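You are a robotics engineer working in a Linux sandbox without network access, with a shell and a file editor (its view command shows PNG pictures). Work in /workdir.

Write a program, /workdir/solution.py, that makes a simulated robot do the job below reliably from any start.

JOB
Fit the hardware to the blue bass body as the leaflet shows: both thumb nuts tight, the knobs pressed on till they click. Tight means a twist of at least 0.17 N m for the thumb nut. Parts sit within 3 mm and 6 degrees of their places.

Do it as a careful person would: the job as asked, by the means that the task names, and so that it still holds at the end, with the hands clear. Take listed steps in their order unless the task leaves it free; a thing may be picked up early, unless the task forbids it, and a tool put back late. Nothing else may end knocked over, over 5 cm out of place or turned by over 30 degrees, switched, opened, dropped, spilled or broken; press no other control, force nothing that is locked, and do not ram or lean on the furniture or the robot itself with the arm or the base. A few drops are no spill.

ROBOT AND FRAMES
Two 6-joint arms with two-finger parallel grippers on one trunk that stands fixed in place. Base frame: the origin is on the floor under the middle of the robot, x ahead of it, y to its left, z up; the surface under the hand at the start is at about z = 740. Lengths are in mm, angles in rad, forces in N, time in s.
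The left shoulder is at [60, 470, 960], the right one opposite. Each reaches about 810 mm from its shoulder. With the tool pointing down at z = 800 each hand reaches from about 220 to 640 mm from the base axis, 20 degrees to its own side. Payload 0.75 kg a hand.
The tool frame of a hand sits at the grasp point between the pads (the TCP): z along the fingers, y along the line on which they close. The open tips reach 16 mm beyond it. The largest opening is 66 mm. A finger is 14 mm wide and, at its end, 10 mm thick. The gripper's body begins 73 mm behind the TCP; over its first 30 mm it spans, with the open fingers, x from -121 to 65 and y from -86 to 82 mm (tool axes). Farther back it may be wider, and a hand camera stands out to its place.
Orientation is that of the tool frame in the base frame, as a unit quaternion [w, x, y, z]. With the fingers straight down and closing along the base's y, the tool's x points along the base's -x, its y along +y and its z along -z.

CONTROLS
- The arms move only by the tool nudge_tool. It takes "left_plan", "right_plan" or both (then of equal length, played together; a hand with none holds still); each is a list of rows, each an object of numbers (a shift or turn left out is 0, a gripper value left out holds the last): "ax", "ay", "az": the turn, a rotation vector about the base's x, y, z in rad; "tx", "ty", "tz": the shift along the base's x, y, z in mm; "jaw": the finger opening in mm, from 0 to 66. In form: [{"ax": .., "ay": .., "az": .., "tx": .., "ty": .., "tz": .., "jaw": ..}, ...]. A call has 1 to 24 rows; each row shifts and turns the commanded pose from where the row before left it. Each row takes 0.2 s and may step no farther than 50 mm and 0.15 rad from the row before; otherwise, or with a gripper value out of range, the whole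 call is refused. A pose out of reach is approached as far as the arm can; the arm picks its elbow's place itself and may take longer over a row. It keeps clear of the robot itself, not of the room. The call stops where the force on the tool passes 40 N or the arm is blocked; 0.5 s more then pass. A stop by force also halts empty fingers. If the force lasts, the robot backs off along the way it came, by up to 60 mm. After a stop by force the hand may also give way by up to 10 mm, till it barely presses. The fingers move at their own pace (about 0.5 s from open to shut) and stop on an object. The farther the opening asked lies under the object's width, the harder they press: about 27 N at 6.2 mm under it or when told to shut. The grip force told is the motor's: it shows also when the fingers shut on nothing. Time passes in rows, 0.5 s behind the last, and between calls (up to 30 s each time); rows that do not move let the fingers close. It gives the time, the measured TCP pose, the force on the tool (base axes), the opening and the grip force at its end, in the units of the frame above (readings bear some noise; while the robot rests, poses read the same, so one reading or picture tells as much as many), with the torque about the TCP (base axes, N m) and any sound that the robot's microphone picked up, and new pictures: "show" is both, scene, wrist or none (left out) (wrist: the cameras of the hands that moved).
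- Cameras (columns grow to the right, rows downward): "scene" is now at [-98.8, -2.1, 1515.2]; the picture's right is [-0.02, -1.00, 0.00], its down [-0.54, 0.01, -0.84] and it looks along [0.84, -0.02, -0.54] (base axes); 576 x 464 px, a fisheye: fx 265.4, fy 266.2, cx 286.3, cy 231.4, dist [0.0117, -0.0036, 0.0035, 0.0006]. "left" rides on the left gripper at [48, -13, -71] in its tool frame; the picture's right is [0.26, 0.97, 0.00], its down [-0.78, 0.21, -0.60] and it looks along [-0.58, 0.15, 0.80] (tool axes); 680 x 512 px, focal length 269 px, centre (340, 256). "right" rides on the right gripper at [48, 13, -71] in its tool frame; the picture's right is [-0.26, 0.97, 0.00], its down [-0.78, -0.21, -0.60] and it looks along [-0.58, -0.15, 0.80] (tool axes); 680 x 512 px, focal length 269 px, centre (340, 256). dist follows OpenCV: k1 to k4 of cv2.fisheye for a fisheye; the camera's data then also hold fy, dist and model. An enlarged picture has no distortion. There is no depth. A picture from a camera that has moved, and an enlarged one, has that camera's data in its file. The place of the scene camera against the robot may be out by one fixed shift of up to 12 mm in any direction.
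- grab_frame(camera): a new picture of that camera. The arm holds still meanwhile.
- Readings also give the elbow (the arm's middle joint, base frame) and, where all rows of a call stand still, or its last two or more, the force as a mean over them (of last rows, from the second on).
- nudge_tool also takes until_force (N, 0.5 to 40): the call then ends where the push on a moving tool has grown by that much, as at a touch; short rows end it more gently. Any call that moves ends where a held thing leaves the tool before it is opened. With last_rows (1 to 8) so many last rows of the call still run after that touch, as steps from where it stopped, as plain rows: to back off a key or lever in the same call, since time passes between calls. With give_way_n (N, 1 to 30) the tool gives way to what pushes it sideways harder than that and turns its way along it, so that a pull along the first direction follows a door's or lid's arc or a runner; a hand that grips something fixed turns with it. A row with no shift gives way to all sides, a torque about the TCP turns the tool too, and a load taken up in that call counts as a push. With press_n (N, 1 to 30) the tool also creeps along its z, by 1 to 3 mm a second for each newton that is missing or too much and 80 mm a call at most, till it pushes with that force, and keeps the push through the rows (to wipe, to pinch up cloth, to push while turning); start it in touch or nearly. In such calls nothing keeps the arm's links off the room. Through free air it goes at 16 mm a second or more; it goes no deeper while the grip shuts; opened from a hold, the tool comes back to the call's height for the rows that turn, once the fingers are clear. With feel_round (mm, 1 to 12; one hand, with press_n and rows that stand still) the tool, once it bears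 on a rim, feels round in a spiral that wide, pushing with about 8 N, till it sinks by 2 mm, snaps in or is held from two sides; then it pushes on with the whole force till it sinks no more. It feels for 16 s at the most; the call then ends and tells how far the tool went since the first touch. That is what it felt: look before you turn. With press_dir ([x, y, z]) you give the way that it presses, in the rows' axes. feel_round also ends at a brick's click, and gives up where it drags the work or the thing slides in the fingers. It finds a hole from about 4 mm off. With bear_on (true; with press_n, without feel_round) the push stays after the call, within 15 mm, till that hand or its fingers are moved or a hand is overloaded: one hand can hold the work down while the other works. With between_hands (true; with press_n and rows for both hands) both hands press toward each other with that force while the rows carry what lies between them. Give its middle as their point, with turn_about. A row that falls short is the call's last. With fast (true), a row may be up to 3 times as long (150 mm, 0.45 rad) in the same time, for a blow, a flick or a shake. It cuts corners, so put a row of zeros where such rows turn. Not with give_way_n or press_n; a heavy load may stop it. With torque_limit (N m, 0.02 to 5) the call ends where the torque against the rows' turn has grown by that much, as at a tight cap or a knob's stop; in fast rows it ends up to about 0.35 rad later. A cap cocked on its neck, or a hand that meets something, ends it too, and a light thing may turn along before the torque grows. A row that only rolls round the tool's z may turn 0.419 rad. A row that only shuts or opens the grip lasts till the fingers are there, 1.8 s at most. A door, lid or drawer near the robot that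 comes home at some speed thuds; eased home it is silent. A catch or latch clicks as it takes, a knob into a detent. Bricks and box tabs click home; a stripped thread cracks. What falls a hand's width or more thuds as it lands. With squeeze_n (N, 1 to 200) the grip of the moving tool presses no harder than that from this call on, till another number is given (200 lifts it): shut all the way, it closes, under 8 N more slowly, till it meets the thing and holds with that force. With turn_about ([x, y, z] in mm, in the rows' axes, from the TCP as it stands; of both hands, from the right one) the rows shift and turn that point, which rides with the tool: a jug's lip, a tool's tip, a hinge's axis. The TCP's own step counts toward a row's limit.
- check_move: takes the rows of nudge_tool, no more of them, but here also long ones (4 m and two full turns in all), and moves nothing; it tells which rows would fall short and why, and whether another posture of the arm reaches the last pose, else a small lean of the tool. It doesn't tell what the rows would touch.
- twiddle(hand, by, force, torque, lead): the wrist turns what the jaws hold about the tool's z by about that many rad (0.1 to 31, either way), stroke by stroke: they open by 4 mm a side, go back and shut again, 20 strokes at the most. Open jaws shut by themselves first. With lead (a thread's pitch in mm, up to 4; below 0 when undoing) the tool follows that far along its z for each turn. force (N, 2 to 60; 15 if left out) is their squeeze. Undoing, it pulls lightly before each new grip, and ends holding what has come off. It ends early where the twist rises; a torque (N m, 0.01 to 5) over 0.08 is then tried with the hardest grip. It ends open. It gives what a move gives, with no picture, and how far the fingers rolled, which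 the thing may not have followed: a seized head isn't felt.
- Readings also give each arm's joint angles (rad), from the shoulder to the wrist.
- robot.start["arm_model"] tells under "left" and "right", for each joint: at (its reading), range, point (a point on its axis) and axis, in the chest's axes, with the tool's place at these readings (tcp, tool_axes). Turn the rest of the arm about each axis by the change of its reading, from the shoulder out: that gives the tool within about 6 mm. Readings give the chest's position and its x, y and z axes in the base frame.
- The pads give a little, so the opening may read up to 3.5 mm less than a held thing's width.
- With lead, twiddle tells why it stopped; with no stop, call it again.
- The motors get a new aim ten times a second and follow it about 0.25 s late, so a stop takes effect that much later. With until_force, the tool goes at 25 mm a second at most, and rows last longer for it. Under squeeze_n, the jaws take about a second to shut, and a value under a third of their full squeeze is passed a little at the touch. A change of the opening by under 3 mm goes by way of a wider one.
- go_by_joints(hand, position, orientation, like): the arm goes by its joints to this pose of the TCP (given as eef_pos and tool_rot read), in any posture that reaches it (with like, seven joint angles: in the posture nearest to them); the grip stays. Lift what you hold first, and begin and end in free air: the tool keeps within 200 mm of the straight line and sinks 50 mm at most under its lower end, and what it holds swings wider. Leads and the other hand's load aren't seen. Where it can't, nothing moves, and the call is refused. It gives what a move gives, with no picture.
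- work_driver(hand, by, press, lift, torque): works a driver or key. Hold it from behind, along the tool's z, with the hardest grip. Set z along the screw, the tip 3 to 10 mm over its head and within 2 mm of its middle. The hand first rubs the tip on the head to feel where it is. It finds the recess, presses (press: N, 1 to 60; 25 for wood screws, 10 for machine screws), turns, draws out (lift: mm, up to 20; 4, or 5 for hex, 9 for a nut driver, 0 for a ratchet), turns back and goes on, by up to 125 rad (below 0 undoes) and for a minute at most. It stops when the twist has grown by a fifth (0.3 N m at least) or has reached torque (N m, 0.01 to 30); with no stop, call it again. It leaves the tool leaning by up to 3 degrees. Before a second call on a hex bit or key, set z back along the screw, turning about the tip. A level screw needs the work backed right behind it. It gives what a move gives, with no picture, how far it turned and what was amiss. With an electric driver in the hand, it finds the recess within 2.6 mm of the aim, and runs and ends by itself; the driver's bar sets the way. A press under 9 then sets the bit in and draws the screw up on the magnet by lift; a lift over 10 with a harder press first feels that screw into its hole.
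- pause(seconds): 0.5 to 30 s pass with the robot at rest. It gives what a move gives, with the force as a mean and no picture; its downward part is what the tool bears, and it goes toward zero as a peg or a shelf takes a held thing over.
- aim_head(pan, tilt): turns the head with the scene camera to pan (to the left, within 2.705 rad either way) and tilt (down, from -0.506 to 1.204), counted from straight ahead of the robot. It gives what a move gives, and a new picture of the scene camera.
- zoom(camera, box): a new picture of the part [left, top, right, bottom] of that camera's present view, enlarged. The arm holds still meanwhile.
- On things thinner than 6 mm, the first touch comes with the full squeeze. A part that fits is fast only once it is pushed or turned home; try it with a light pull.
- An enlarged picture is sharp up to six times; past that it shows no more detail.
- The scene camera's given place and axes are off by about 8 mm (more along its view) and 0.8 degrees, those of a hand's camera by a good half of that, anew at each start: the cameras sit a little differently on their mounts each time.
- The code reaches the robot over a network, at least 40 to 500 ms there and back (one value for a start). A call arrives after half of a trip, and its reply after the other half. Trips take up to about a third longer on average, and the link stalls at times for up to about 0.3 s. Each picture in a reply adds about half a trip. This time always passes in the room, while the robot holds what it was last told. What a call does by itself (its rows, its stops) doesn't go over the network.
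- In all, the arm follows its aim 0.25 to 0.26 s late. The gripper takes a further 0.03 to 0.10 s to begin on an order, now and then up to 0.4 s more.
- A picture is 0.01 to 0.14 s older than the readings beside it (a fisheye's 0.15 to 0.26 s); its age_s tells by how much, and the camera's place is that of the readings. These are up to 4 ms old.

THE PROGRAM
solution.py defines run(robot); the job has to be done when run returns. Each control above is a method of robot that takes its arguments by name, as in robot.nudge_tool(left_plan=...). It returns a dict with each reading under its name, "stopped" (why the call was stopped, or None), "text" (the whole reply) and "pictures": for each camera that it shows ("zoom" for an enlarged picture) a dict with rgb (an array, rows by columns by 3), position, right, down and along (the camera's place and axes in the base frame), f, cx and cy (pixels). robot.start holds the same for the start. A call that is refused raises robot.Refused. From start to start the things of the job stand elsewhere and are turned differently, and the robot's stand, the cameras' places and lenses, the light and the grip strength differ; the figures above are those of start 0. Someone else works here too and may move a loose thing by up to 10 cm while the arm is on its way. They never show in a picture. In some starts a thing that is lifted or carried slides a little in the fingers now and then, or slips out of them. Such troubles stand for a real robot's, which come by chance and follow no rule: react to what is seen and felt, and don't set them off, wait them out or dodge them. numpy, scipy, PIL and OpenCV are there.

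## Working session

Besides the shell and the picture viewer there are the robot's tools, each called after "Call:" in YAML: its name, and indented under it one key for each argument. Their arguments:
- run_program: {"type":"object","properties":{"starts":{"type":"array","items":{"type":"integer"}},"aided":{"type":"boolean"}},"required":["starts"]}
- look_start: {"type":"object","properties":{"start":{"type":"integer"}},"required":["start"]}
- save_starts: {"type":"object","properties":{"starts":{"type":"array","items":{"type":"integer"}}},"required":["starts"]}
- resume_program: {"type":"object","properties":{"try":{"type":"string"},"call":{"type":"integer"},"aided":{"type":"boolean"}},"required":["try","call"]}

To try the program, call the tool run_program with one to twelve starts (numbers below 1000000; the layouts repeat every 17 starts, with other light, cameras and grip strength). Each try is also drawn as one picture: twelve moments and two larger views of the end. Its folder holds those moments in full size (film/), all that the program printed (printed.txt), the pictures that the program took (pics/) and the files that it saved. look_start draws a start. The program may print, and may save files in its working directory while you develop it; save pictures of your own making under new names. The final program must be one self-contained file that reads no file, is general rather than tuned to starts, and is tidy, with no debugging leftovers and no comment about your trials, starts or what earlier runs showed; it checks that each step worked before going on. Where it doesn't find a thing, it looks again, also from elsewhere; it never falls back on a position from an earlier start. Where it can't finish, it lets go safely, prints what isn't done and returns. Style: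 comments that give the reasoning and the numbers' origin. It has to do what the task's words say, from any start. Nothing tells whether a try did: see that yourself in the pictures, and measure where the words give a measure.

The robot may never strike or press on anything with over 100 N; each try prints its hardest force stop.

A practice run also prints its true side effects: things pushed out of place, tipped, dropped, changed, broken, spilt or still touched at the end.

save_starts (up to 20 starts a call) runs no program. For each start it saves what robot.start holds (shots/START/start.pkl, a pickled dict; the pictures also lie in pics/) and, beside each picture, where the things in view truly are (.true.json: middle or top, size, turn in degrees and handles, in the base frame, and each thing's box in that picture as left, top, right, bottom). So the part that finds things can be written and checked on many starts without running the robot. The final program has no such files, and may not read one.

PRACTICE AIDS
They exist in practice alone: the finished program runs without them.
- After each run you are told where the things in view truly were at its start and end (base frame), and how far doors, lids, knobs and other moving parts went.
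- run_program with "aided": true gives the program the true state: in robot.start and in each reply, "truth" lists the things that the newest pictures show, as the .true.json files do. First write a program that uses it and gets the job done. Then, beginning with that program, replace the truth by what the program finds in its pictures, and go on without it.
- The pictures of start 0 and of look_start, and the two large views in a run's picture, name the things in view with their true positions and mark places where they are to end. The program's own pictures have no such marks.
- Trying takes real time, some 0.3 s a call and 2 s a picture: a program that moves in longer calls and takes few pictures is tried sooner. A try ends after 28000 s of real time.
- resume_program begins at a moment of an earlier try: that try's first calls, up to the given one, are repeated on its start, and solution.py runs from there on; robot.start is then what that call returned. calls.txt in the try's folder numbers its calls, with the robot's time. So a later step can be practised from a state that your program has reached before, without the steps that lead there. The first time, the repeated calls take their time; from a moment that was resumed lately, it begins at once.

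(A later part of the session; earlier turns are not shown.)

```bash
cd /workdir && cat src/80_job.py src/82_search.py
```

```text
# ---------------------------------------------------------------------------
# Getting to know the bench, and finding the parts on it
# ---------------------------------------------------------------------------

class Part:
    """A part that lies about at T or, once it has an arm and a grip, lies at T in that hand."""

    def __init__(self, kind, T):
        self.kind, self.T = kind, T
        self.arm = self.grip = None

    def points(self):
        return apply(self.T, self.kind.points)

    def middle(self):
        return apply(self.T, self.kind.middle)


class Workshop:
    """What is known of the bench, the body and the parts, and the ways to look at them."""

    # Poses for the survey: x, distance from the middle line, heading toward the arm's own
    # side, tilt. They keep the hand between the shoulders, where no wall can stand, and well
    # above all that stands on the bench. The last is where the arm waits.
    SURVEY = [(300, 110, 0, -10), (440, 130, -20, 5), (530, 260, -30, 5), (530, 420, 0, 0),
              (430, 440, 90, -10), (400, 440, -90, -15), (310, 400, 0, -10)]
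    SURVEY_HEIGHT = 280.0

    def __init__(self, robot):
        self.rig = Rig(robot)
        self.seats, self.loose, self.held = leaflet(), [], None
        self.body = self.bench = self.planner = None
        self.whim, self.blocked, self.mapped = 0.0, [], False

    def waiting_pose(self, arm, station=-1):
        x, y, heading, tilt = self.SURVEY[station]
        side = np.sign(arm.shoulder[1])
        return pose((x, side * y, BENCH + self.SURVEY_HEIGHT), tool_axes(side * np.radians(heading), np.radians(tilt)))

    def park(self, arm):
        if self.planner is None:
            self.rig.follow(arm, [arm.joints_for(self.waiting_pose(arm))], OPEN)
        elif np.linalg.norm(arm.tool()[:3, 3] - self.waiting_pose(arm)[:3, 3]) > 40:
            self.travel(arm, self.waiting_pose(arm))

    def survey(self, shift=(0, 0)):
        """Looks over the whole bench with both hands and maps it anew."""
        views = []
        for arm in self.rig.arms:
            self.park(arm)
        for arm in self.rig.arms:
            for station in range(len(self.SURVEY)):
                q = arm.joints_for(flat_pose(*shift) @ self.waiting_pose(arm, station), easy=False)
                if q is not None:
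                    self.rig.follow(arm, [q], OPEN)
                    views.append(self.rig.look(arm))
        body, agreement = find_body([view for view in views if view.arm is self.rig.right], BENCH + BODY_HEIGHT)
        note("body", tw(body), agreement)  #dev
        if agreement < 0.3:
            raise Trouble("the body is not in sight")
        if self.body is None:
            self.calibrate(body)
            for view in views:
                view.camera = view.arm.tool(view.q) @ view.arm.mount
                self.rig.hide_fingers(view.arm, view)
        elif not self.mapped:
            self.body = raised(body, self.body[2, 3] - body[2, 3])
        self.bench, self.mapped = Bench(views, self.body, [part.points() for part in self.loose]), True
        self.update()
        drawmap(self.bench)  #dev

    def calibrate(self, body):
        calibration, pockets = Calibration(self.rig.arms, body), Shape(marks=[pocket_edges(p) for p in POCKETS])
        for arm in self.rig.arms[::-1]:
            stations, seen, jaws = self.stations(arm, calibration.body, pockets), 0, [30, OPEN]
            while stations and (seen < 6 or jaws and seen < 12):
                # The nearest view comes first, then always the one that tells most.
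                telling = [(seen > 0) * np.linalg.slogdet(calibration.uncertainty(arm, q))[1] - 6 * np.log(distance)
                           for q, distance in stations]
                q, distance = stations.pop(int(np.argmax(telling)))
                self.rig.follow(arm, [q], OPEN)
                cov = calibration.uncertainty(arm, arm.q)
                view = self.rig.look(arm, apply(calibration.body, pockets.points), 15 + 2 * np.sqrt(cov.diagonal().max()))
                fit = Fit([view], pockets, calibration.body, cov)
                note("body", len(stations), distance, fit.support, fit.count, tw(inverse(calibration.body) @ fit.T)); draw(fit, [view], "body")  #dev
                if fit.support > 0.75 and fit.count > 100:
                    calibration.add(arm, view.q, view.camera, fit)
                    seen += 1
                if jaws and self.sight_fingers(arm, jaws[0], calibration):
                    jaws.pop(0)
            self.park(arm)
            note("offsets", np.degrees(arm.offsets), tw(inverse(arm.given_mount) @ arm.mount), calibration.body[:3, 3])  #dev
            if seen < 4 or len(jaws) > 1:
                raise Trouble("the cameras can't be calibrated")
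        self.body = calibration.body

    def sight_fingers(self, arm, jaw, calibration):
        """The fingertips tell where the camera sits, if they stand out from what is behind them."""
        if jaw != OPEN:
            self.rig.set_jaw(arm, jaw)
        fingers = finger_edges(arm.width)
        view = self.rig.look(arm, apply(arm.tool(), fingers.points), 8, mask=False)
        view.camera = arm.mount
        fit = Fit([view], fingers, np.eye(4), calibration.uncertainty(arm, None))
        note("finger", fit.support, tw(fit.T)); draw(fit, [view], "finger")  #dev
        if fit.support > 0.9:
            calibration.add(arm, None, view.camera, fit)
        return fit.support > 0.9

    def stations(self, arm, body, pockets):
        """Postures over the near side of the bench that have most of the pockets in sight."""
        view, found = View(self.rig.lenses[arm.side], arm.mount), []
        self.rig.hide_fingers(arm, view)
        points = apply(body, pockets.points[::4])
        bearing = np.arctan2(*(points.mean(0) - arm.shoulder)[1::-1])
        for swing, reach, height in corners((-0.3, 0, 0.3), (330, 440, 540), (130, 220)):
            position = np.r_[arm.shoulder[:2] + reach * np.array([np.cos(bearing + swing), np.sin(bearing + swing)]), body[2, 3] + height]
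            for turn, tilt, _ in np.radians(corners((0, 45, -45, 90, -90, 140, -140), (-20, 5, 30, 45), [0])):
                T = pose(position, tool_axes(bearing + turn, tilt))
                if T[0, 3] < points[:, 0].mean() + 40 and abs(T[1, 3]) < 450 and view.shows(apply(inverse(T), points)).mean() > 0.75:
                    q = arm.joints_for(T)
                    if q is not None:
                        found.append((q, np.linalg.norm(apply(T, arm.mount[:3, 3]) - points.mean(0))))
        return found

    def fitted(self):
        return [seat for seat in self.seats if seat.part is not None]

    def update(self, without=None):
        """Renews the planner's obstacles, leaving out the part that is to be taken."""
        parts = [(part.kind, part.T) for part in self.loose if part is not without]
        parts += [(seat.kind, self.body @ seat.part) for seat in self.fitted()]
        self.planner = Planner(self.bench, self.body, Obstacles(self.bench, self.body, parts), self.whim, self.blocked)

    def travel(self, arm, T):
        """Takes the hand to T, open unless it holds a part, while the other arm waits aside."""
        for other in self.rig.arms:
            if other is not arm and not np.allclose(T, self.waiting_pose(arm)):
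                self.park(other)
        holding = self.held is not None and self.held.arm is arm
        points = [HAND, finger_points(arm.width if holding else OPEN)] + ([apply(self.held.T, self.held.kind.points)] if holding else [])
        self.rig.follow(arm, self.planner.route(arm, T, np.vstack(points)), None if holding else OPEN)

    def nearer_arm(self, point):
        """The right arm does the fitting, so it is preferred by 100 mm."""
        return min(self.rig.arms, key=lambda arm: np.linalg.norm(point[:2] - arm.shoulder[:2]) - 100 * (arm is self.rig.right))

    def lacking(self):
        """The kinds of which more are still to be fitted than are known to lie about."""
        wanted, known = [seat.kind for seat in self.seats if seat.part is None], [part.kind for part in self.loose]
        return [kind for kind in dict.fromkeys(wanted) if wanted.count(kind) > known.count(kind)]

    def take_stock(self):
        """Has a close look at the spots that may be parts, the fair matches first."""
        waiting = sorted(self.bench.spots, key=lambda spot: spot.middle[1])
        for limit in (1.0, 1.8):
            for spot in list(waiting):
                if any(spot.unlike(kind) < limit for kind in self.lacking()):
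                    waiting.remove(spot)
                    with contextlib.suppress(Trouble):  # what is missed here is searched for when its turn comes
                        self.inspect(spot, [kind for kind in self.lacking() if spot.unlike(kind) < 3])

    def inspect(self, spot, kinds):
        """Notes the part on a spot, if it is of one of these kinds and stands upright."""
        arm, length = self.nearer_arm(spot.middle), max(kind.size[0] for kind in kinds)
        T = next(self.planner.viewpoints(arm, spot.middle, 150 + 0.5 * length), None)
        if T is None:
            return
        self.travel(arm, T)
        view = self.rig.look(arm, spot.middle + turned([(length / 2, 0), (length / 2, 20)]), 12)
        fits = []
        for kind in kinds:
            # The footprint of a small part tells little about its turn.
            turns = {SADDLE: range(0, 180, 30), BATTERY: (0, 25, -25, 180, 205, 155)}.get(kind, (0, 180)[:1 + (kind.turns == 1)])
            for turn in np.radians(turns):
                guess = flat_pose(*spot.middle, spot.yaw + turn) @ kind.resting(np.eye(4))
                fits.append((Fit([view], kind.shape, guess, kind.doubt(guess, 6, 1.5, 0.5, 10 if len(turns) > 2 else 5)), kind))
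        fit, kind = max(fits, key=lambda pair: pair[0].support)
        note("inspect", kind.name, arm.side, "%.1f" % spot.unlike(kind), {k.name: round(max(float(f.support) for f, j in fits if j is k), 2) for k in kinds}, fit.count, tw(fit.T)); draw(fit, [view], "inspect_" + kind.name)  #dev
        if fit.support > 0.6:
            self.adopt(Part(kind, flat_pose(*fit.T[:2, 3], spot.middle[2], yaw_of(fit.T))))

    def adopt(self, part):
        self.bench.take(part.points())
        self.loose.append(part)
        self.update()

    @staticmethod
    def convincing(fit):
        return fit.support > 0.5 and fit.count > 20

    def held_pieces(self, arm):
        return [apply(arm.tool() @ self.held.T, piece) for piece in self.held.kind.shape.pieces] if self.held else []

    def landmarks(self):
        """The body as it looks by now: its empty pockets and the parts fitted so far."""
        taken = [seat.pose()[:2, 3] for seat in self.seats if seat.filled]
        marks = [pocket_edges(pocket) for pocket in POCKETS if not any(np.allclose(xy, pocket[:2], atol=5) for xy in taken)]
        pieces, screens = [], []
        for seat in self.seats:
            if seat.part is not None and seat.kind in (PICKUP, REST):
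                marks.append(moved(seat.part, seat.kind.shape.marks))
            if seat.filled:
                outlined = seat.part is not None and seat.kind in (REST, PLATE)
                (pieces if outlined else screens).extend(apply(seat.known(), piece) for piece in seat.kind.shape.pieces)
        return Shape(pieces, marks, 2.5, screens)

    def sight_body(self, arm):
        """Finds the body anew from where the hand is. That follows any shift of it, and takes
        up what the calibration has left of the arm's errors in this posture."""
        view, landmarks = self.rig.look(arm), self.landmarks()
        for piece in self.held_pieces(arm) + [part.points() for part in self.loose]:
            view.hide(piece, 4)
        if len(landmarks.edges(view, self.body)) < 40:
            return self.body
        for cov in (spread((1.5, 1.5, 0.8), (0.25, 0.25, 0.5)), spread((8, 8, 0.8), (0.25, 0.25, 3))):
            fit = Fit([view], landmarks, self.body, cov)
            note("landmarks", fit.support, fit.count, tw(inverse(self.body) @ fit.T), "sd", deg6(np.sqrt(np.diag(fit.cov)))); draw(fit, [view], "landmarks")  #dev
            if fit.support > 0.6:
                self.body = flat_pose(*fit.T[:2, 3], self.body[2, 3], yaw_of(fit.T))
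                return fit.T
        self.mapped = False
        raise Trouble("the body is not where it was")

    def seat_view(self, arm, body, seat):
        """An enlarged view of a seat, in the body's frame, with the parts round it masked."""
        T = body @ seat.pose()
        view = self.rig.look(arm, apply(T, seat.kind.points), 10)
        others = [apply(body @ other.part, piece)
                  for other in self.fitted() if other is not seat for piece in other.kind.shape.pieces]
        for piece in [piece for piece in others if piece[:, 2].max() > apply(T, seat.kind.middle)[2]] + self.held_pieces(arm):
            view.hide(piece, 2)
        view.camera = inverse(body) @ view.camera
        return view

    @staticmethod
    def fit_seated(views, kind, guess, *doubt):
        shape = Shape(kind.shape.pieces, [kind.shape.marks], kind.shape.step, floor=-guess[2, 3] - 4)
        fit = Fit(views, shape, guess, kind.doubt(guess, *doubt))
        note("seated", kind.name, fit.support, fit.count, tw(inverse(guess) @ fit.T), "sd", deg6(np.sqrt(np.diag(fit.cov)))); draw(fit, views, "seat_" + kind.name)  #dev
        return fit


# ---------------------------------------------------------------------------
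# Finding a part again that has been dropped or moved
# ---------------------------------------------------------------------------

class Searching(Workshop):
    def __init__(self, robot):
        super().__init__(robot)
        self.reference = []  # the overview from before the present part was fetched
        self.last_seen = []  # the points at which a part was lost sight of

    def overview(self):
        """Two views of the body and the bench beside it, always from the same postures."""
        arm, views = self.rig.right, []
        for station in (0, -1):
            self.travel(arm, self.waiting_pose(arm, station))
            views.append(self.rig.look(arm))
        return views

    def changes(self, kind):
        """The points at which the overview has changed by about the size of such a part."""
        grid, level, found = self.bench.grid, self.body[2, 3], []
        for pair in zip(self.reference, self.overview()):
            before, after = (np.log(grid.seen(view, view.smooth, level) + 12) for view in pair)
            both = np.all([ndimage.binary_erosion(grid.seen(view, view.open, level), iterations=2) for view in pair], 0)
            both &= np.linalg.norm(grid.xy - pair[1].camera[:2, 3], axis=2) < 420
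            after -= np.median((after - before)[both], 0)
            # The two views differ by a few millimetres, so a cell is compared with its neighbours too.
            step = np.maximum(after - ndimage.maximum_filter(before, (3, 3, 1)), ndimage.minimum_filter(before, (3, 3, 1)) - after)
            changed = ndimage.binary_opening(both & (step.max(2) > 0.15), np.ones((2, 2)))
            labels, count = ndimage.label(ndimage.binary_dilation(changed, iterations=2))
            for k in range(1, count + 1):
                xy = grid.xy[changed & (labels == k)]
                share = len(xy) * grid.cell ** 2 / kind.size[:2].prod()
                point = Spot(xy, level, None).middle
                pixel = pair[1].project(point)[0]
                for _ in range(2):
                    point = pair[1].on_level(pixel, self.planner.obstacles.floor(point + ring(0, 0, 0, 8)) + kind.middle[2])
                if share > 0.12 and self.bench.inland[grid.index(point)] > 8:
                    found.append((abs(np.log(share)), point))
            drawdiff(pair, step, changed)  #dev
        note("changes", [(round(float(c), 2), p.round()) for c, p in found])  #dev
        return [point for _, point in sorted(found, key=lambda pair: pair[0])]

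    def locate(self, kind, point):
        """Looks at a point from three sides and tries every way that such a part may lie there.
        Gives the best match: the edge samples found less those missed, their share, the pose."""
        arm, radius = self.nearer_arm(point), np.linalg.norm(kind.size) / 2
        poses = list(itertools.islice(self.planner.viewpoints(arm, point, 150 + radius), 14))
        sights, views = [], []
        for _ in poses[:3]:
            T = max(poses, key=lambda T: min([np.linalg.norm(T[:3, :3] @ GAZE - sight) for sight in sights] or [0]))
            sights.append(T[:3, :3] @ GAZE)
            self.travel(arm, T)
            views.append(self.rig.look(arm, point + turned([(radius, -10), (radius, 10)]), 20))
        keep("locate", kind, point, views, self)  #dev
        return self.match(kind, point, views)

    def match(self, kind, point, views):
        floor, guesses = self.planner.obstacles.floor, []
        for lie in [0, 1, 5] + [2] * (kind.turns == 1) + [3] * (kind is SADDLE):
            turns = kind.turns if lie in (0, 5) else 1
            for degrees in range(0, 360 // turns, 30) if turns else [0]:
                T = flat_pose(*point[:2], 0, np.radians(degrees)) @ kind.resting(LIES[lie])
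                guesses.append(raised(T, floor(apply(T, kind.points))))
        trials = self.rank(kind, views, guesses, (5 + 0.05 * kind.size[0], 4, 6, 10))
        # A wrong way up often finds the outline sooner than the right one, which has more to
        # match. So the best of each way gets a second go, and so does the winner, turned over.
        guesses = list({lie_of(T): T for _, _, T in trials[::-1]}.values())
        guesses += [trials[0][2] @ turn_about(kind.middle, np.pi * axis) for axis in np.eye(3)]
        for doubt in ((4, 5, 5, 5), (1.5, 2, 2, 2)):
            trials = self.rank(kind, views, guesses, doubt)[:4]
            guesses = [T for _, _, T in trials]
        found, missed, T = trials[0]
        note("located", kind.name, found, missed, "lie", lie_of(T), tw(T), [(a - b, lie_of(c)) for a, b, c in trials[1:]])  #dev
        for k, view in enumerate(views): draw(Fit([view], kind.shape, T, spread(.7, .5)), [view], "locate%d" % k)  #dev
        return found - missed, found / (found + missed + 10), Fit(views, kind.shape, T, kind.doubt(T, 1, 2, 1, 1)).T

    @staticmethod
    def rank(kind, views, guesses, doubt):
        """Fits the guesses to one view after another, as the camera's place errs by a millimetre
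        in each. Gives the edge samples found and missed, and the pose, of the best ones."""
        trials = [(0, 0, T, kind.doubt(T, *doubt)) for T in guesses]
        for view in views:
            fits = [(Fit([view], kind.shape, T, cov), found, missed) for found, missed, T, cov in trials]
            trials = [(found + fit.count, missed + fit.missed, fit.T, fit.cov + kind.doubt(fit.T, 1, 1, 1, 1))
                      for fit, found, missed in fits]
            trials = sorted(trials, key=lambda trial: trial[1] - trial[0])[:16]
        return [trial[:3] for trial in trials]

    def settled(self, kind, T):
        """A part that is seen about flat on the bench or on the body's face is taken to lie just so."""
        up = (T @ inverse(LIES[lie_of(T)]))[:3, 2]
        flat = turn_about(apply(T, kind.middle), np.cross(up, (0, 0, 1))) @ T
        rise = min(np.array([self.bench.level, self.body[2, 3]]) - apply(flat, kind.points)[:, 2].min(), key=abs)
        return raised(flat, rise) if lean_of(T) < 4 and abs(rise) < 3.5 else T

    def pick_out(self, kind, points):
        """Looks at some points for a part of this kind that isn't known yet; notes the best match.
        Where the part is, about 0.8 of its edges are found; where it isn't, seldom over 0.6."""
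        known = [part.middle() for part in self.loose] + [apply(self.body @ s.part, s.kind.middle) for s in self.fitted()]
        visited, matches = [], []
        for point in points:
            if len(visited) < 6 and all(np.linalg.norm((point - other)[:2]) > 12 for other in visited):
                visited.append(point)
                score, support, T = self.locate(kind, point)
                middle = apply(T, kind.middle)
                plausible = self.bench.inland[self.bench.grid.index(middle)] > 4 and middle[2] < self.body[2, 3] + 45
                if support > 0.62 and plausible and all(np.linalg.norm(middle - other) > 9 for other in known):
                    matches.append((score, T))
                    if support > 0.75:
                        break
        if matches:
            self.adopt(Part(kind, self.settled(kind, max(matches, key=lambda match: match[0])[1])))
        return bool(matches)

    def search(self, kind):
        """Looks where things have changed and where the part was last; then over the whole bench."""
        if not (self.last_seen and self.pick_out(kind, self.changes(kind)[:4] + self.last_seen)):
            earlier = self.bench
            self.survey(RANDOM.uniform(-25, 25, 2) * (self.whim > 1))
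            spots = sorted(self.bench.spots, key=lambda spot: spot.unlike(kind) + (earlier.loose[earlier.grid.index(spot.middle)] > 0))
            if not self.pick_out(kind, [spot.middle + (0, 0, kind.middle[2]) for spot in spots if spot.unlike(kind) < 3]):
                raise Trouble(f"no {kind.name} is to be found")
        self.last_seen = []
```

```bash
cd /workdir && cat src/85_fetch.py src/87_fit.py src/88_tighten.py src/90_run.py
```

```text
# ---------------------------------------------------------------------------
# Fetching the parts
# ---------------------------------------------------------------------------

class Handling(Searching):
    def sight_part(self, arm, part):
        """Gives a loose part's pose as it is seen from right above it."""
        kind, view = part.kind, self.rig.look(arm, part.points(), 10)
        guesses = [part.T] + [part.T @ turn_about(kind.middle, (0, 0, np.pi))] * (kind.turns == 1)
        fits = [Fit([view], kind.shape, T, kind.doubt(T, 4, 1.5, 0.5 + 0.2 * lean_of(T), 3)) for T in guesses]
        note("hover", kind.name, [round(float(fit.support), 2) for fit in fits], fits[0].count, tw(inverse(part.T) @ fits[0].T)); draw(fits[0], [view], "hover_" + kind.name)  #dev
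        if self.convincing(fits[-1]) and fits[-1].support > fits[0].support + 0.04:
            part.T = self.settled(kind, fits[-1].T)
            raise Trouble("it lies the other way round")
        if not self.convincing(fits[0]):
            self.lose(part)
            raise Trouble("it is no longer where it was")
        return fits[0].T

    def lose(self, part):
        self.loose.remove(part)
        self.last_seen = [part.middle()]

    def pick(self, arm, part, grip):
        kind, rig = part.kind, self.rig
        self.update()
        self.travel(arm, raised(part.T @ grip.start, HOVER))
        T = self.sight_part(arm, part) @ grip.start
        try:
            rig.approach(arm, raised(T, np.ptp(part.points()[:, 2])), tolerance(2, 5, 2, 2), step=15, jaw=grip.opening)
            rig.approach(arm, T, tolerance(0.9, 1, 1, 1.2), PAD, step=5)
        except Blocked:
            self.blocked.append(T)
            raise
        note("grip at", deg6(arm.error(T, PAD)))  #dev
        self.lose(part)
        rig.set_jaw(arm, 0, squeeze_n=FULL)
        note("width", arm.width, arm.grip)  #dev
        if not grip.width - 3.5 < arm.width < grip.span + 2.5:
            raise Trouble(f"the fingers missed the {kind.name}")
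        # Shutting squares and centres the part between the fingers, but doesn't move it along them.
        part.arm, part.grip, part.T = arm, grip, inverse(grip.T)
        part.T[[0, 2], 3] += (inverse(arm.tool()) @ T)[[0, 2]] @ np.r_[PAD, 1] - PAD[[0, 2]]
        self.held = part
        self.update()
        rig.line(arm, raised(T, 35), 10)

    def gripping(self):
        return self.held is not None and self.held.arm.width > 0.6 * self.held.grip.width

    def check_hold(self):
        """Sees how the part lies in the fingers now, and tells whether that could be made out.
        It may have slid along the pads, or turned about the line between them."""
        part, arm = self.held, self.held.arm
        if not self.gripping():
            raise Trouble(f"the {part.kind.name} has left the fingers")
        view = self.rig.look(arm, apply(arm.tool(), part.points()), 12)
        view.camera = arm.mount
        to_part, fits = adjoint(inverse(part.T) @ pose(PAD - (0, 0, 4))), []
        for mm, degrees in ((1.2, 1.5), (4, 9)):
            cov = to_part @ spread((mm, 0.6, mm), (degrees / 3, degrees, degrees / 3)) @ to_part.T
            fits.append(Fit([view], part.kind.shape, part.T, cov))
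            note("held", part.kind.name, fits[-1].support, fits[-1].count, tw(inverse(part.T) @ fits[-1].T), arm.width); draw(fits[-1], [view], "held%d" % mm)  #dev
        fit = fits[1] if fits[1].support > fits[0].support + 0.08 else fits[0]
        if self.convincing(fit):
            part.T = fit.T
        return self.convincing(fit)

    def let_go(self):
        arm = self.held.arm
        self.rig.relax(arm)
        self.held = None
        self.rig.set_jaw(arm, min(OPEN, arm.width + 6), squeeze_n=FULL)
        self.rig.lift(arm, 25)

    def set_down(self, place):
        part, arm = self.held, self.held.arm
        self.travel(arm, raised(place @ part.grip.landing @ inverse(part.T), 35))
        seen = self.check_hold()
        T = place @ part.grip.landing @ inverse(part.T)
        self.rig.approach(arm, raised(T, 4 if seen else 15), tolerance(2, 1.5, 1.5, 2), part.T[:3, 3])
        self.rig.line(arm, raised(T, -1.5), 2, free=False)
        note("set down", deg6(arm.error(T, part.T[:3, 3])))  #dev
        if not self.gripping():
            raise Trouble(f"the {part.kind.name} has left the fingers")
        now = arm.tool() @ part.T
        self.last_seen = [apply(now, part.kind.middle)]
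        self.let_go()
        if seen and np.allclose(part.grip.landing, np.eye(4)):
            self.last_seen = []
            self.adopt(Part(part.kind, flat_pose(*now[:2, 3], place[2, 3], yaw_of(now))))

    def put_away(self):
        """Sets the held part down on a free place, so that it can be taken anew."""
        part = self.held
        for place in itertools.islice(self.planner.free_places(part.kind, (part.arm, self.rig.right)), 600):
            cost, end = self.planner.placing(part.arm, part.kind, part.grip, place, part.T)
            if cost < 6 + self.whim:
                return self.set_down(end)
        raise Trouble(f"there is no room to set the {part.kind.name} down")

    def fetch(self, seat):
        """Gets a part for a seat into the right hand, or a step nearer to that; the nearest
        comes first, since one that has gone astray may be in the way."""
        goal = self.body @ seat.release()
        parts = [part for part in self.loose if part.kind is seat.kind]
        for part in sorted(parts, key=lambda part: np.linalg.norm(part.middle() - goal[:3, 3])):
            if self.bring(part, goal):
                return
        raise Trouble(f"there is no {seat.kind.name} that can be gripped")

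    def bring(self, part, goal):
        """A part that the right hand can't take in a grip that suits its seat is first set
        down where it can. Tells whether there was a way."""
        kind, right, lie = part.kind, self.rig.right, lie_of(part.T)
        self.update(without=part)
        fitting = self.planner.fitting_grips(right, kind, goal)
        direct = [] if lie else self.planner.picks(right, part.T, fitting)
        note("direct", kind.name, tw(part.T), fitting[0][0] if fitting else None, direct[0][0] if direct else None)  #dev
        if not direct or direct[0][0] > fitting[0][0] + 6 + self.whim:
            any_grips = [(grip.cost, grip) for grip in (righting_grips(kind, lie) if lie else grips(kind, False))]
            options = [(arm, self.planner.picks(arm, part.T, any_grips)) for arm in self.rig.arms]
            for arm, picks in sorted(options, key=lambda option: option[1][0][0] if option[1] else np.inf):
                cost, grip, place = self.planner.relay(arm, kind, picks, right, fitting)
                if cost < (direct[0][0] if direct else np.inf):
                    note("relay", arm.side, cost, picks[0][0], tw(place), "tilt", np.degrees(grip.tilt), "skew", np.degrees(grip.skew))  #dev
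                    self.pick(arm, part, grip)
                    self.set_down(place)
                    return True
        if direct:
            self.pick(right, part, direct[0][1])
        return bool(direct)


# ---------------------------------------------------------------------------
# Fitting the parts
# ---------------------------------------------------------------------------

STROKE = 2.6  # the wrist rolls this far either way (rad); its ends are at 3.05


def next_aim(misses):
    """Where a seat most likely lies, as a shift from where it is seen, after some misses.
    The pictures err by about 0.8 mm, and the seats leave a part about 0.7 mm a side."""
    aims = corners(np.arange(-3, 3.1, 0.2), np.arange(-3, 3.1, 0.2), [0])
    odds = np.exp(-0.5 * np.sum(aims ** 2, 1) / 0.8 ** 2)
    for miss in misses:
        odds *= 1 - 0.9 * np.exp(-0.5 * np.sum((aims - miss)[:, :2] ** 2, 1) / 0.6 ** 2)
    return aims[odds.argmax()]


class Fitting(Handling):
    def offer(self, seat):
        """Holds the part over its seat, and looks at both from there; gives the part's goal."""
        arm, kind, part = self.rig.right, seat.kind, self.held
        end = self.planner.placing(arm, kind, part.grip, self.body @ seat.release())[1]
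        seat.turn = seat.turn @ inverse(self.body @ seat.release()) @ end
        if kind is NUT:
            seat.turn = seat.turn @ flat_pose(yaw=arm.joints_for(end @ part.grip.T)[5] + 2.0)
        self.travel(arm, raised(self.body @ seat.pose() @ inverse(part.T), kind.entry + 32))
        body = self.sight_body(arm)
        if seat.base is not None:
            fit = self.fit_seated([self.seat_view(arm, body, seat.base)], seat.base.kind, seat.base.part, 0.6, 0.3, 0.4, 0.4)
            if self.convincing(fit):
                body = body @ fit.T @ inverse(seat.base.part)
        seen = self.check_hold()
        slip = part.T @ part.grip.T
        note("slip", apply(slip, PAD) - PAD, tw(slip)[3:])  #dev
        if not seen or abs(apply(slip, PAD) - PAD).max() > 3.5 or tilt_of(slip) > (4 if kind is NUT else 10):
            raise Trouble(f"the {kind.name} has slid in the fingers")
        return body @ seat.pose()

    def height(self, goal):
        return (self.rig.right.tool() @ self.held.T)[2, 3] - goal[2, 3]

    def lower(self, goal, height):
        """Lowers the held part toward this height over its goal; gives the height it gets to."""
        self.rig.line(self.rig.right, raised(goal, height) @ inverse(self.held.T), 2, free=False)
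        note("lowered", height, rel(self, goal))  #dev
        return self.height(goal)

    def enter(self, goal):
        """Brings the held part into the mouth of its seat; gives the height it gets to. Every joint
        that moves adds a scatter of its own, so the last bit is done by the shoulder alone, and the
        part is first lined up on the arc that this takes."""
        rig, arm, kind = self.rig, self.rig.right, self.held.kind
        point, mouth = self.held.T[:3, 3], raised(goal, kind.entry)
        arc = arm.leverage(point)[:, 1] / arm.leverage(point)[2, 1]
        T = pose(3.5 * arc[:3]) @ turn_about(mouth[:3, 3], 3.5 * arc[3:]) @ mouth @ inverse(self.held.T)
        off_arc = np.eye(6) - np.outer(arc - np.eye(6)[2], np.eye(6)[2])
        turn = min(1.2, np.degrees(0.9 / kind.size[0])) if kind.turns else 10
        rig.approach(arm, T, tolerance(0.45, 1.5, 0.9, turn) @ off_arc, point)
        note("lined up", deg6(off_arc @ arm.error(T, point)))  #dev
        for depth in (4, 6.5):  # a sticking shoulder falls short by up to 4 mm; 6.5 mm on a rim press with 10 N
            if self.height(goal) > kind.entry - 1.5:
                self.swing_to(goal, kind.entry - depth)
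                note("dipped", rel(self, goal))  #dev
        return self.height(goal)

    def swing_to(self, goal, height):
        arm = self.rig.right
        self.rig.follow(arm, [arm.swung(height - self.height(goal), self.held.T[:3, 3])], free=False, pace=0.004)

    def insert(self, goal):
        """Tells whether the held part goes into its seat, or comes to bear on the rim."""
        kind = self.held.kind
        bottom = kind.entry - kind.depth
        return self.enter(goal) < kind.entry - 1.5 and self.lower(goal, bottom - 2) < bottom + min(3, kind.depth / 2)

    def press_on(self, goal):
        """Pushes a knob down its shaft till it clicks: that takes 7 N, and it gets up to 20. One
        that has reached the bottom is never drawn up again, as it would take the plate along."""
        clicks = self.rig.clicks
        if self.enter(goal) > KNOB.entry - 1.5:
            return False
        for lead in range(0, 16, 4):
            self.lower(goal, -lead)
            note("knob", Tap.calls[-1][2]["right_ft_force"] if len(Tap.calls) > 1 else 0, self.rig.clicks)  #dev
            if self.rig.clicks > clicks:
                return True
        return self.height(goal) < 2

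    def nut_pose(self, goal, hold, roll):
        """Joint angles, with this roll of the wrist, at which the point `hold` of the upright
        tool is at the goal."""
        arm = self.rig.right
        q = np.r_[arm.q[:5], roll]
        for _ in range(2):
            axes = tool_axes(yaw_of(arm.tool(np.r_[q[:5], roll])) + np.pi)
            q = arm.joints_for(pose(goal[:3, 3] - axes @ hold, axes), q, easy=False)
            if q is None:
                raise Trouble("the stud is out of reach")
        return q

    def roll(self, goal, hold, angle, **options):
        arm = self.rig.right
        path = [self.nut_pose(goal, hold, roll) for roll in np.linspace(arm.q[5], angle, 5)[1:]]
        return self.rig.follow(arm, path, free=False, pace=0.29, fast=True, **options)

    def start_thread(self, goal):
        """Sets a nut on its stud and gives it most of a turn; tells whether it then holds against a pull."""
        self.enter(goal)
        try:
            self.roll(raised(goal, self.height(goal) - 1.5), self.held.T[:3, 3], STROKE, heavy=True)
            before = self.height(goal)
            note("first stroke", rel(self, goal))  #dev
            self.swing_to(goal, before + 5)
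            note("pulled", rel(self, goal))  #dev
        except Trouble:
            return True  # it may be on the thread, so it is let go and looked at, not pulled off
        return self.height(goal) < before + 2.5

    def fit(self, seat):
        arm, kind = self.rig.right, seat.kind
        way = {NUT: self.start_thread, KNOB: self.press_on}.get(kind, self.insert)
        misses, clicks = [], self.rig.clicks
        for attempt in range(12):
            if attempt % 3 == 0 or kind is NUT:
                goal = self.offer(seat)
            checkpoint(self, "offered " + kind.name) if not misses else None  #dev
            if way(pose(next_aim(misses)) @ goal):
                seat.filled, seat.fast, self.last_seen = True, kind is KNOB and self.rig.clicks > clicks, []
                note("IN", kind.name, len(misses))  #dev
                return self.let_go()
            misses.append((arm.tool() @ self.held.T - goal)[:3, 3])
            if self.height(goal) < kind.entry - 2:
                self.lower(goal, kind.entry)
            self.swing_to(goal, kind.entry + 5)
        raise Trouble("it doesn't go into its seat")

    def examine(self, seat, default=None):
        """Looks at a seat from two sides; gives the pose of the part there, if it is made out."""
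        arm, kind, views = self.rig.right, seat.kind, []
        poses = list(itertools.islice(self.planner.viewpoints(arm, apply(self.body @ seat.pose(), kind.middle), 150), 7))
        if not poses:
            raise Trouble(f"the {kind.name} can't be looked at")
        for T in max(itertools.product(poses, poses), key=lambda pair: np.linalg.norm((pair[0] - pair[1])[:3, :3] @ GAZE)):
            self.travel(arm, T)
            views.append(self.seat_view(arm, self.sight_body(arm), seat))
        fits = [self.fit_seated(views, kind, seat.pose(), mm, mm, degrees, degrees) for mm, degrees in ((1, 1.5), (4, 6))]
        fit = fits[1] if fits[1].support > fits[0].support + 0.08 else fits[0]
        return fit.T if self.convincing(fit) else default

    def snug(self, goal, hold):
        """Turns the gripped nut on in three short steps, and tells whether it resists. The wrist's
        friction alone reads up to 0.1 N m; on a tight nut the pads slip at 0.25 to 0.3."""
        arm, twists = self.rig.right, []
        for _ in range(3):
            q = arm.q + 0.15 * np.eye(6)[5]
            reply = self.rig.follow(arm, [q], free=False, pace=0.14)
            twists.append(reply["right_wrist_torque"][2])
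            st(self, goal, hold, reply, "snug")  #dev
        return np.mean(twists) > 0.2

    def tighten(self, seat):
        """Runs a nut down its stud, stroke by stroke with the hardest grip, till it is tight."""
        rig, arm = self.rig, self.rig.right
        hold = np.array([0, 0, TIP + NUT.hold[2] + 1])
        self.travel(arm, arm.tool(self.nut_pose(raised(self.body @ seat.pose(), 45), hold, -STROKE)))
        goal = self.sight_body(arm) @ seat.pose()
        for _ in range(12):
            start = arm.tool(self.nut_pose(goal, hold, -STROKE))
            rig.approach(arm, start, tolerance(0.7, 1.2, 1, 10), hold, jaw=NUT.width + 8)
            reply = rig.set_jaw(arm, 0, squeeze_n=FULL)
            st(self, goal, hold, reply, "shut")  #dev
            if not NUT.width - 2.5 < arm.width < NUT.width + 1.5:
                raise Trouble("the fingers missed it")
            try:
                reply = self.roll(goal, hold, STROKE - 0.3, heavy=True, torque_limit=0.14)
                st(self, goal, hold, reply, "fwd")  #dev
                resists = reply["right_wrist_torque"][2] > 0.17
            except Blocked:
                st(self, goal, hold, Tap.calls[-1][2], "stop")  #dev
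                resists = True
            seat.fast = resists and self.snug(goal, hold)
            rig.relax(arm)
            rig.set_jaw(arm, NUT.width + 8)
            if seat.fast:
                return rig.lift(arm, 30)
            self.roll(goal, hold, -STROKE)
        raise Trouble("it doesn't get tight")


# ---------------------------------------------------------------------------
# The job
# ---------------------------------------------------------------------------

class Job(Fitting):
    ATTEMPTS = 8

    def work(self):
        self.persist("bench", self.prepare)
        note("lacking", [kind.name for kind in self.lacking()]); checkpoint(self, "surveyed")  #dev
        self.assemble()

    def prepare(self):
        self.survey(RANDOM.uniform(-25, 25, 2) * (self.whim > 0))
        self.take_stock()

    def assemble(self):
        for _ in range(len(self.seats) + 6):
            seat = next((seat for seat in self.seats if seat.part is None), None)
            if seat is None:
                return
            self.reference = []
            self.persist(seat.kind.name, self.complete, seat)
            checkpoint(self, "done " + seat.kind.name)  #dev
            if seat.kind in (SADDLE, KNOB) and all(other.filled for other in self.seats if other.kind is seat.kind):
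                self.persist("body", self.review)

    def persist(self, name, step, *arguments):
        for attempt in range(self.ATTEMPTS):
            self.whim = min(attempt, 3)
            try:
                return step(*arguments)
            except Trouble as trouble:
                print(f"The {name}: {trouble}.")
                note("TROUBLE", name, trouble)  #dev
                self.back_off()
                checkpoint(self, "backed off")  #dev
        raise Trouble(f"gave up on the {name}")

    def complete(self, seat):
        self.update()
        if self.held:
            self.put_away()
        if not self.mapped:
            self.survey()
        self.reference = self.reference or self.overview()
        self.work_on(seat)

    def work_on(self, seat):
        for _ in range(6):
            if seat.filled:
                return self.verify(seat)
            if self.last_seen or not any(part.kind is seat.kind for part in self.loose):
                self.search(seat.kind)
            for part in self.loose:
                T = inverse(self.body) @ part.T
                if part.kind is seat.kind and seat.holds(T):
                    self.loose.remove(part)
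                    seat.filled = True
                    return self.verify(seat, T)
            self.fetch(seat)
            if self.held:
                self.fit(seat)
        raise Trouble("it doesn't come to lie where the right hand can take it")

    def verify(self, seat, seen=None):
        """Makes sure of a part that lies on its seat, and tightens it if it is a nut. A knob
        that has clicked needs no look, and a tight nut only for its height."""
        T = seat.pose() if seat.kind is KNOB and seat.fast else self.examine(seat, seen)
        note("RESULT", seat.kind.name, None if T is None else tw(inverse(seat.pose()) @ T))  #dev
        if not seat.fast and (T is None or not seat.holds(T)):
            self.vacate(seat)
            raise Trouble("it isn't seen in its place")
        if seat.kind is NUT:
            if not seat.fast:
                self.tighten(seat)
            T = self.examine(seat, seat.pose())
            note("RESULT", seat.kind.name, tw(inverse(seat.pose()) @ T))  #dev
            if (T - seat.pose())[2, 3] > 3:
                seat.fast = False
                raise Trouble("it has stuck above its seat")
        seat.part = T
        self.update()

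    def vacate(self, seat):
        seat.part, seat.filled = None, False
        self.last_seen = [apply(self.body @ seat.pose(), seat.kind.middle)]

    def review(self):
        """Looks once more at the parts that merely lie in their seats, since the fingers have
        worked beside them. One that is out of place is fitted anew."""
        arm = self.rig.right
        if not self.mapped:
            self.survey()
        for kind in (SADDLE, PICKUP, REST, PLATE):
            seats = [seat for seat in self.fitted() if seat.kind is kind]
            if seats:
                middle = np.mean([apply(self.body @ seat.part, kind.middle) for seat in seats], 0)
                self.travel(arm, next(self.planner.viewpoints(arm, middle, 170), arm.tool()))
                body = self.sight_body(arm)
                fits = [self.fit_seated([self.seat_view(arm, body, seat)], kind, seat.part, 1, 0.5, 1, 1.5) for seat in seats]
                for seat in [seat for seat, fit in zip(seats, fits) if not (self.convincing(fit) and seat.holds(fit.T))]:
                    T = self.examine(seat)
                    note("REVIEW", kind.name, None if T is None else tw(inverse(seat.pose()) @ T))  #dev
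                    if T is None or not seat.holds(T):
                        self.vacate(seat)

    def back_off(self):
        """Gets the hands clear after a trouble, and notes where a part has been lost."""
        if self.held and not self.gripping():
            self.last_seen.insert(0, apply(self.held.arm.tool(), self.held.middle()))
            self.held = None
        for arm in self.rig.arms:
            with contextlib.suppress(Trouble):
                if arm.width < OPEN - 3 and not (self.held and self.held.arm is arm):
                    self.rig.set_jaw(arm, min(OPEN, arm.width + 8), squeeze_n=FULL)
            with contextlib.suppress(Trouble):
                if self.body is not None and arm.tool()[2, 3] < self.body[2, 3] + 60:
                    self.rig.lift(arm, 35)

    def leave(self):
        """Sets down what is still held and takes the hands away."""
        if self.held:
            with contextlib.suppress(Trouble):
                self.put_away()
        for arm in self.rig.arms:
            with contextlib.suppress(Trouble):
                self.park(arm)


def run(robot):
    job = Job(robot)
    try:
        job.work()
    except Trouble as trouble:
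        print(f"Stopped: {trouble}.")
        job.back_off()
    job.leave()
    undone = [seat.kind.name for seat in job.seats if seat.part is None]
    print("Not fitted: " + ", ".join(undone) + "." if undone else "All parts are fitted.")
```

```bash
cd /workdir && ls dev runs | head -100 && cat dev/devwrap.py dev/t_match.py dev/n.sh dev/ed.py dev/x12.py build.py
```

```text
dev:
__pycache__
ba_body.py
ba_finger.py
body_views.pkl
collect.py
devwrap.py
ed.py
errfit.py
explore.py
fits_020_start51.pkl
fits_020_start52.pkl
fits_020_start53.pkl
fits_020_start55.pkl
fits_020_start56.pkl
fits_020_start57.pkl
inspects.pkl
kin0.py
lib.py
n.sh
pfit.py
resume.txt
smoke.py
sol.py
t0.py
t1.py
t10.py
t11.py
t12.py
t13.py
t14.py
t15.py
t16.py
t17.py
t18.py
t2.py
t20.py
t21.py
t22.py
t23.py
t24.py
t25.py
t26.py
t27.py
t28.py
t29.py
t3.py
t30.py
t31.py
t32.py
t33.py
t34.py
t35.py
t36.py
t37.py
t38.py
t39.py
t4.py
t40.py
t41.py
t42.py
t43.py
t44.py
t45.py
t46.py
t47.py
t48.py
t49.py
t5.py
t50.py
t51.py
t52.py
t53.py
t54.py
t6.py
t7.py
t8.py
t9.py
t_cal.py
t_match.py
util.py
x1.py
x10.py
x11.py
x12.py
x13.py
x2.py
x3.py
x4.py
x5.py
x6.py
x7.py
x8.py
x9.py
xlib.py

runs:
002_start0
003_start1
004_start1
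import pickle as _pickle, time as _time, traceback as _tb, os as _os, json as _json, io as _io
np.set_printoptions(precision=2,suppress=True,linewidth=200)
STATS=[]
_LOG=open('notes.txt','w')
class Tap:
    calls=[]; base=0
    def __init__(s,robot):
        s._r=robot; s.start=robot.start; s.Refused=robot.Refused
        Tap.calls=[('start',{},s._strip(robot.start))]; Tap.t0=_time.time()
    @staticmethod
    def _strip(r):
        r=dict(r); r['pictures']={c:{k:v for k,v in p.items() if k!='rgb'} for c,p in r.get('pictures',{}).items()}; return r
    def __getattr__(s,name):
        if name.startswith('__'): raise AttributeError(name)
        def f(**kw):
            r=getattr(s._r,name)(**kw); Tap.calls.append((name,kw,s._strip(r)))
            extra=[l for l in r['text'].split('\n') if not l.startswith(('left','right','time','chest','head','taken','truth','stops so far','stopped')) and 'of its own' not in l]
            if extra or r.get('stopped'): note('   !',name,r.get('stopped'),extra)
            if len(Tap.calls)%100==0: dump()
            return r
        return f
def ncall(): return Tap.base+len(Tap.calls)-1
def note(*a): print('[%d]'%ncall(),*[round(float(x),2) if isinstance(x,(float,np.floating)) else x for x in a],file=_LOG,flush=True)
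def tw(T):
    t=to_twist(T); return np.r_[t[:3],np.degrees(t[3:])]
def deg6(t): return np.r_[t[:3],np.degrees(t[3:])]
def dump():
    if not getattr(Tap,'offline',0): _pickle.dump(Tap.calls,open('log.pkl','wb'))
def _named(): return {id(v):k for k,v in globals().items() if not k.startswith('_') and (isinstance(v,type) and v.__module__==Tap.__module__ or type(v).__module__==Tap.__module__ and k.isupper())}
def checkpoint(job,tag=''):
    import gzip
    named=_named(); _os.makedirs('ckpt',exist_ok=True)
    class P(_pickle.Pickler):
        def persistent_id(s,o): return 'robot' if isinstance(o,Tap) else named.get(id(o))
    planner,job.planner=job.planner,None
    with gzip.open('ckpt/%04d.pkl'%ncall(),'wb',1) as f: P(f,2).dump(job)
    job.planner=planner
    note('CHECKPOINT',tag)
def restore(path,robot):
    import gzip
    class U(_pickle.Unpickler):
        def persistent_load(s,k): return robot if k=='robot' else globals()[k]
    job=U(gzip.open(path)).load()
    if job.planner is None and job.bench is not None: job.update()
    return job
def resumed(robot):
    "the job of /workdir/dev/resume.txt if this try is a resumed one"
    if robot.start.get('time',0)<1: return None
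    run,call=open('/workdir/dev/resume.txt').read().split(); Tap.base=int(call)
    return restore('/workdir/runs/%s/ckpt/%04d.pkl'%(run,int(call)),robot)
def guarded(main):
    def run(robot):
        try: main(Tap(robot))
        except Exception: note(_tb.format_exc()); print(_tb.format_exc()[-600:])
        finally: note('STATS',[(k,len(v),round(np.mean([x[0] for x in v]),1),round(np.mean([x[1]>1 for x in v]),2)) for k in sorted({round(x[2],2) for x in STATS}) for v in [[x for x in STATS if round(x[2],2)==k]]]); note('real %.0f s'%(_time.time()-Tap.t0)); dump()
    return run
def draw(fit,views,tag):
    from PIL import Image
    _os.makedirs('fits',exist_ok=True)
    for k,v in enumerate(views):
        im=(255*(v.rgb/255.)**.7).astype(np.uint8); im[v.open==0]=(im[v.open==0]*.7+[30,0,30]).astype(np.uint8)
        if hasattr(fit,'matched'):
            p=fit.profiles
            for u,m,w in zip(p.pixels,fit.matched,p.view_of):
                if w==k: cv2.circle(im,tuple((u*16).round().astype(int)),18,(0,255,0) if m else (255,0,0),-1,cv2.LINE_AA,4)
        Image.fromarray(im).save('fits/%04d_%s%s.jpg'%(ncall(),tag.replace(' ','_'),k or ''),quality=85)
def drawmap(b):
    from PIL import Image
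    H=b.loose; im=cv2.applyColorMap(np.clip(np.sqrt(H)*14,0,255).astype(np.uint8),cv2.COLORMAP_TURBO)[...,::-1].copy(); im[H==0]=0; im[(H==0)&~b.top]=60
    for sp in b.spots:
        box=cv2.boxPoints(cv2.minAreaRect(sp.xy.astype(np.float32))); cv2.polylines(im,[np.stack(b.grid.index(box)[::-1],1).astype(np.int32)],True,{'brass':(255,200,0),'dark':(255,0,255),'light':(255,255,255)}[sp.colour])
    _os.makedirs('fits',exist_ok=True); Image.fromarray(im[::-1,::-1]).save('fits/%04d_map.png'%ncall())
def rel(J,goal): a=J.held.arm; return tw(inverse(goal)@a.tool()@J.held.T)
def drawdiff(pair,step,changed):
    from PIL import Image
    _os.makedirs('fits',exist_ok=True); g=Grid(2.0); z=782
    ims=[(255*(g.seen(v,v.rgb,z)/255.)**.7).astype(np.uint8) for v in pair]; d=np.clip(step*500,0,255).astype(np.uint8); d[changed]=(255,0,0)
    c=g.index(pair[1].camera[:3,3]); y0=max(0,c[1]-210)
    Image.fromarray(np.hstack([i[30:330,y0:y0+420][::-1,::-1] for i in ims+[d]])).save('fits/%04d_diff%d.jpg'%(ncall(),int(-pair[1].camera[1,3])),quality=88)
def keep(tag,kind,point,views,J):
    _os.makedirs('keep',exist_ok=True)
    vs=[dict(jpg=cv2.imencode('.jpg',v.rgb,[1,95])[1],f=v.f,centre=v.centre,camera=v.camera,open=np.packbits(v.open)) for v in views]
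    _pickle.dump(dict(tag=tag,kind=kind.name,point=point,views=vs,heights=J.planner.obstacles.heights.astype(np.float16),body=J.body),open('keep/%04d.pkl'%ncall(),'wb'))
def st(J,goal,hold,r,tag):
    R=J.rig.right; T=R.tool(); tr=''
    if 'truth' in J.rig.robot.start:
        t=[x for x in J.rig.robot.grab_frame(camera='right').get('truth',[]) if 'nut' in x['name'] and np.linalg.norm(np.array(x['centre'][:2])-goal[:2,3])<20]
        tr=[(x['yaw'],x['centre'][2]) for x in t]
    note(tag,(apply(T,hold)-goal[:3,3]).round(1),'q6 %.3f'%R.q[5],'lead',(R.lead()*1000).round(),'tq',r['right_wrist_torque'][2],'F',r['right_ft_force'],R.width,R.grip,tr)
_run=main=run
run=guarded(_run)
from lib import *
import time,types
m=module(build.devsource([])); m.draw=lambda *a:None
def load_keep(f):
    d=pickle.load(open(f,'rb')); vs=[]
    for v in d['views']:
        w=m.View(dict(rgb=cv2.imdecode(v['jpg'],1),f=v['f'],cx=v['centre'][0],cy=v['centre'][1]),v['camera']); w.open=np.unpackbits(v['open'])[:w.open.size].reshape(w.open.shape); vs.append(w)
    ob=m.Obstacles.__new__(m.Obstacles); ob.grid=m.Grid(2.0); ob.heights=d['heights'].astype(float)
    J=m.Job.__new__(m.Job); J.planner=types.SimpleNamespace(obstacles=ob); J.body=d['body']
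    return J,next(k for k in vars(m).values() if isinstance(k,m.Kind) and k.name==d['kind']),d['point'],vs
if __name__=='__main__':
  for a in sys.argv[1:]:
    for f in sorted(glob.glob('/workdir/runs/%s/keep/%s.pkl'%tuple(a.split(':')))):
        J,kind,p,vs=load_keep(f); t=time.time(); out=[]; m.note=lambda *a:out.append(a[-1])
        s,sup,T=J.match(kind,p,vs); l=m.lie_of(T)
        print(f[14:25],f[-8:-4],kind.name,s,round(sup,2),'lie',l,'tilt %.1f'%m.tilt_of(T@m.inverse(m.LIES[l])),'mid',m.apply(T,kind.middle),'low %.1f'%m.apply(T,kind.points)[:,2].min(),out,'%.0fs'%(time.time()-t))
#!/bin/bash
# n.sh run from to width
grep -av "\] body\|finger \|inspect\|landmarks\|CHECKPOINT\|shut \[\|fwd \[\|snug\|^ " /workdir/runs/$1/notes.txt | awk -F'[][]' -v a=${2:-0} -v b=${3:-99999} '$2>=a && $2<=b' | sed 's/np.float64//g; s/array//g; s/  */ /g' | cut -c1-${4:-170}
def sub(f,a,b,n=1):
    f='/workdir/'+f; s=open(f).read(); assert s.count(a)>=1,(f,a); open(f,'w').write(s.replace(a,b,n))
def between(f,a,b,new):
    f='/workdir/'+f; s=open(f).read(); i=s.index(a); j=s.index(b,i) if b else len(s); open(f,'w').write(s[:i]+new+s[j:])
def snug(J,goal,hold):
    rig=J.rig; R=rig.right
    if R.q[5]>1.5:
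        rig.relax(R); rig.set_jaw(R,32,squeeze_n=FULL); J.roll(goal,hold,0)
    r=rig.set_jaw(R,0,squeeze_n=FULL); st(J,goal,hold,r,'full')
    far=J.seats[1].fast
    for k in range(14):
        step=.02 if k<6 else .05 if k<10 else .1
        R.command=R.command@flat_pose(yaw=step); v=R.command[:3,2]*step
        try: r=rig.play(R,[dict(ax=v[0],ay=v[1],az=v[2]),{},{}])
        except Trouble: break
        st(J,goal,hold,r,'snug')
        if k==0: note([(a,b) for a,b in r.items() if 'mean' in a])
        if not far and abs(r['right_wrist_torque'][2])>.35: break
run=guarded(_run); main=_run
def main(robot):
    J=Job(robot); S=J.seats
    def assemble():
        for k in (0,1,2,3,11,12,13):
            J.complete(S[k]); checkpoint(J,'done '+S[k].kind.name)
    J.survey(); J.take_stock(); note("lacking",[k.name for k in J.lacking()]); checkpoint(J,'surveyed')
    a=J.rig.right; note('shoulder sign',a.leverage(TCP)[2,1])
    assemble(); J.leave()
run=guarded(main)
"python3 build.py -> final solution.py (lines ending in #dev are dropped); python3 build.py dev [files] -> development build"
import sys,glob
def source(dev=False):
    s=''.join(open(f).read() for f in sorted(glob.glob('/workdir/src/*.py')))
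    return s if dev else ''.join(l for l in s.splitlines(True) if not l.rstrip().endswith('#dev'))
def devsource(files=()):
    return source(True).rstrip()+'\n\n\n'+open('/workdir/dev/devwrap.py').read()+'\n'+''.join(open(f).read() for f in files)
if __name__=='__main__':
    s=devsource(sys.argv[2:]) if len(sys.argv)>1 else source().rstrip()+'\n'
    open('/workdir/solution.py','w').write(s); compile(s,'solution.py','exec'); print(len(s.splitlines()),'lines')
```

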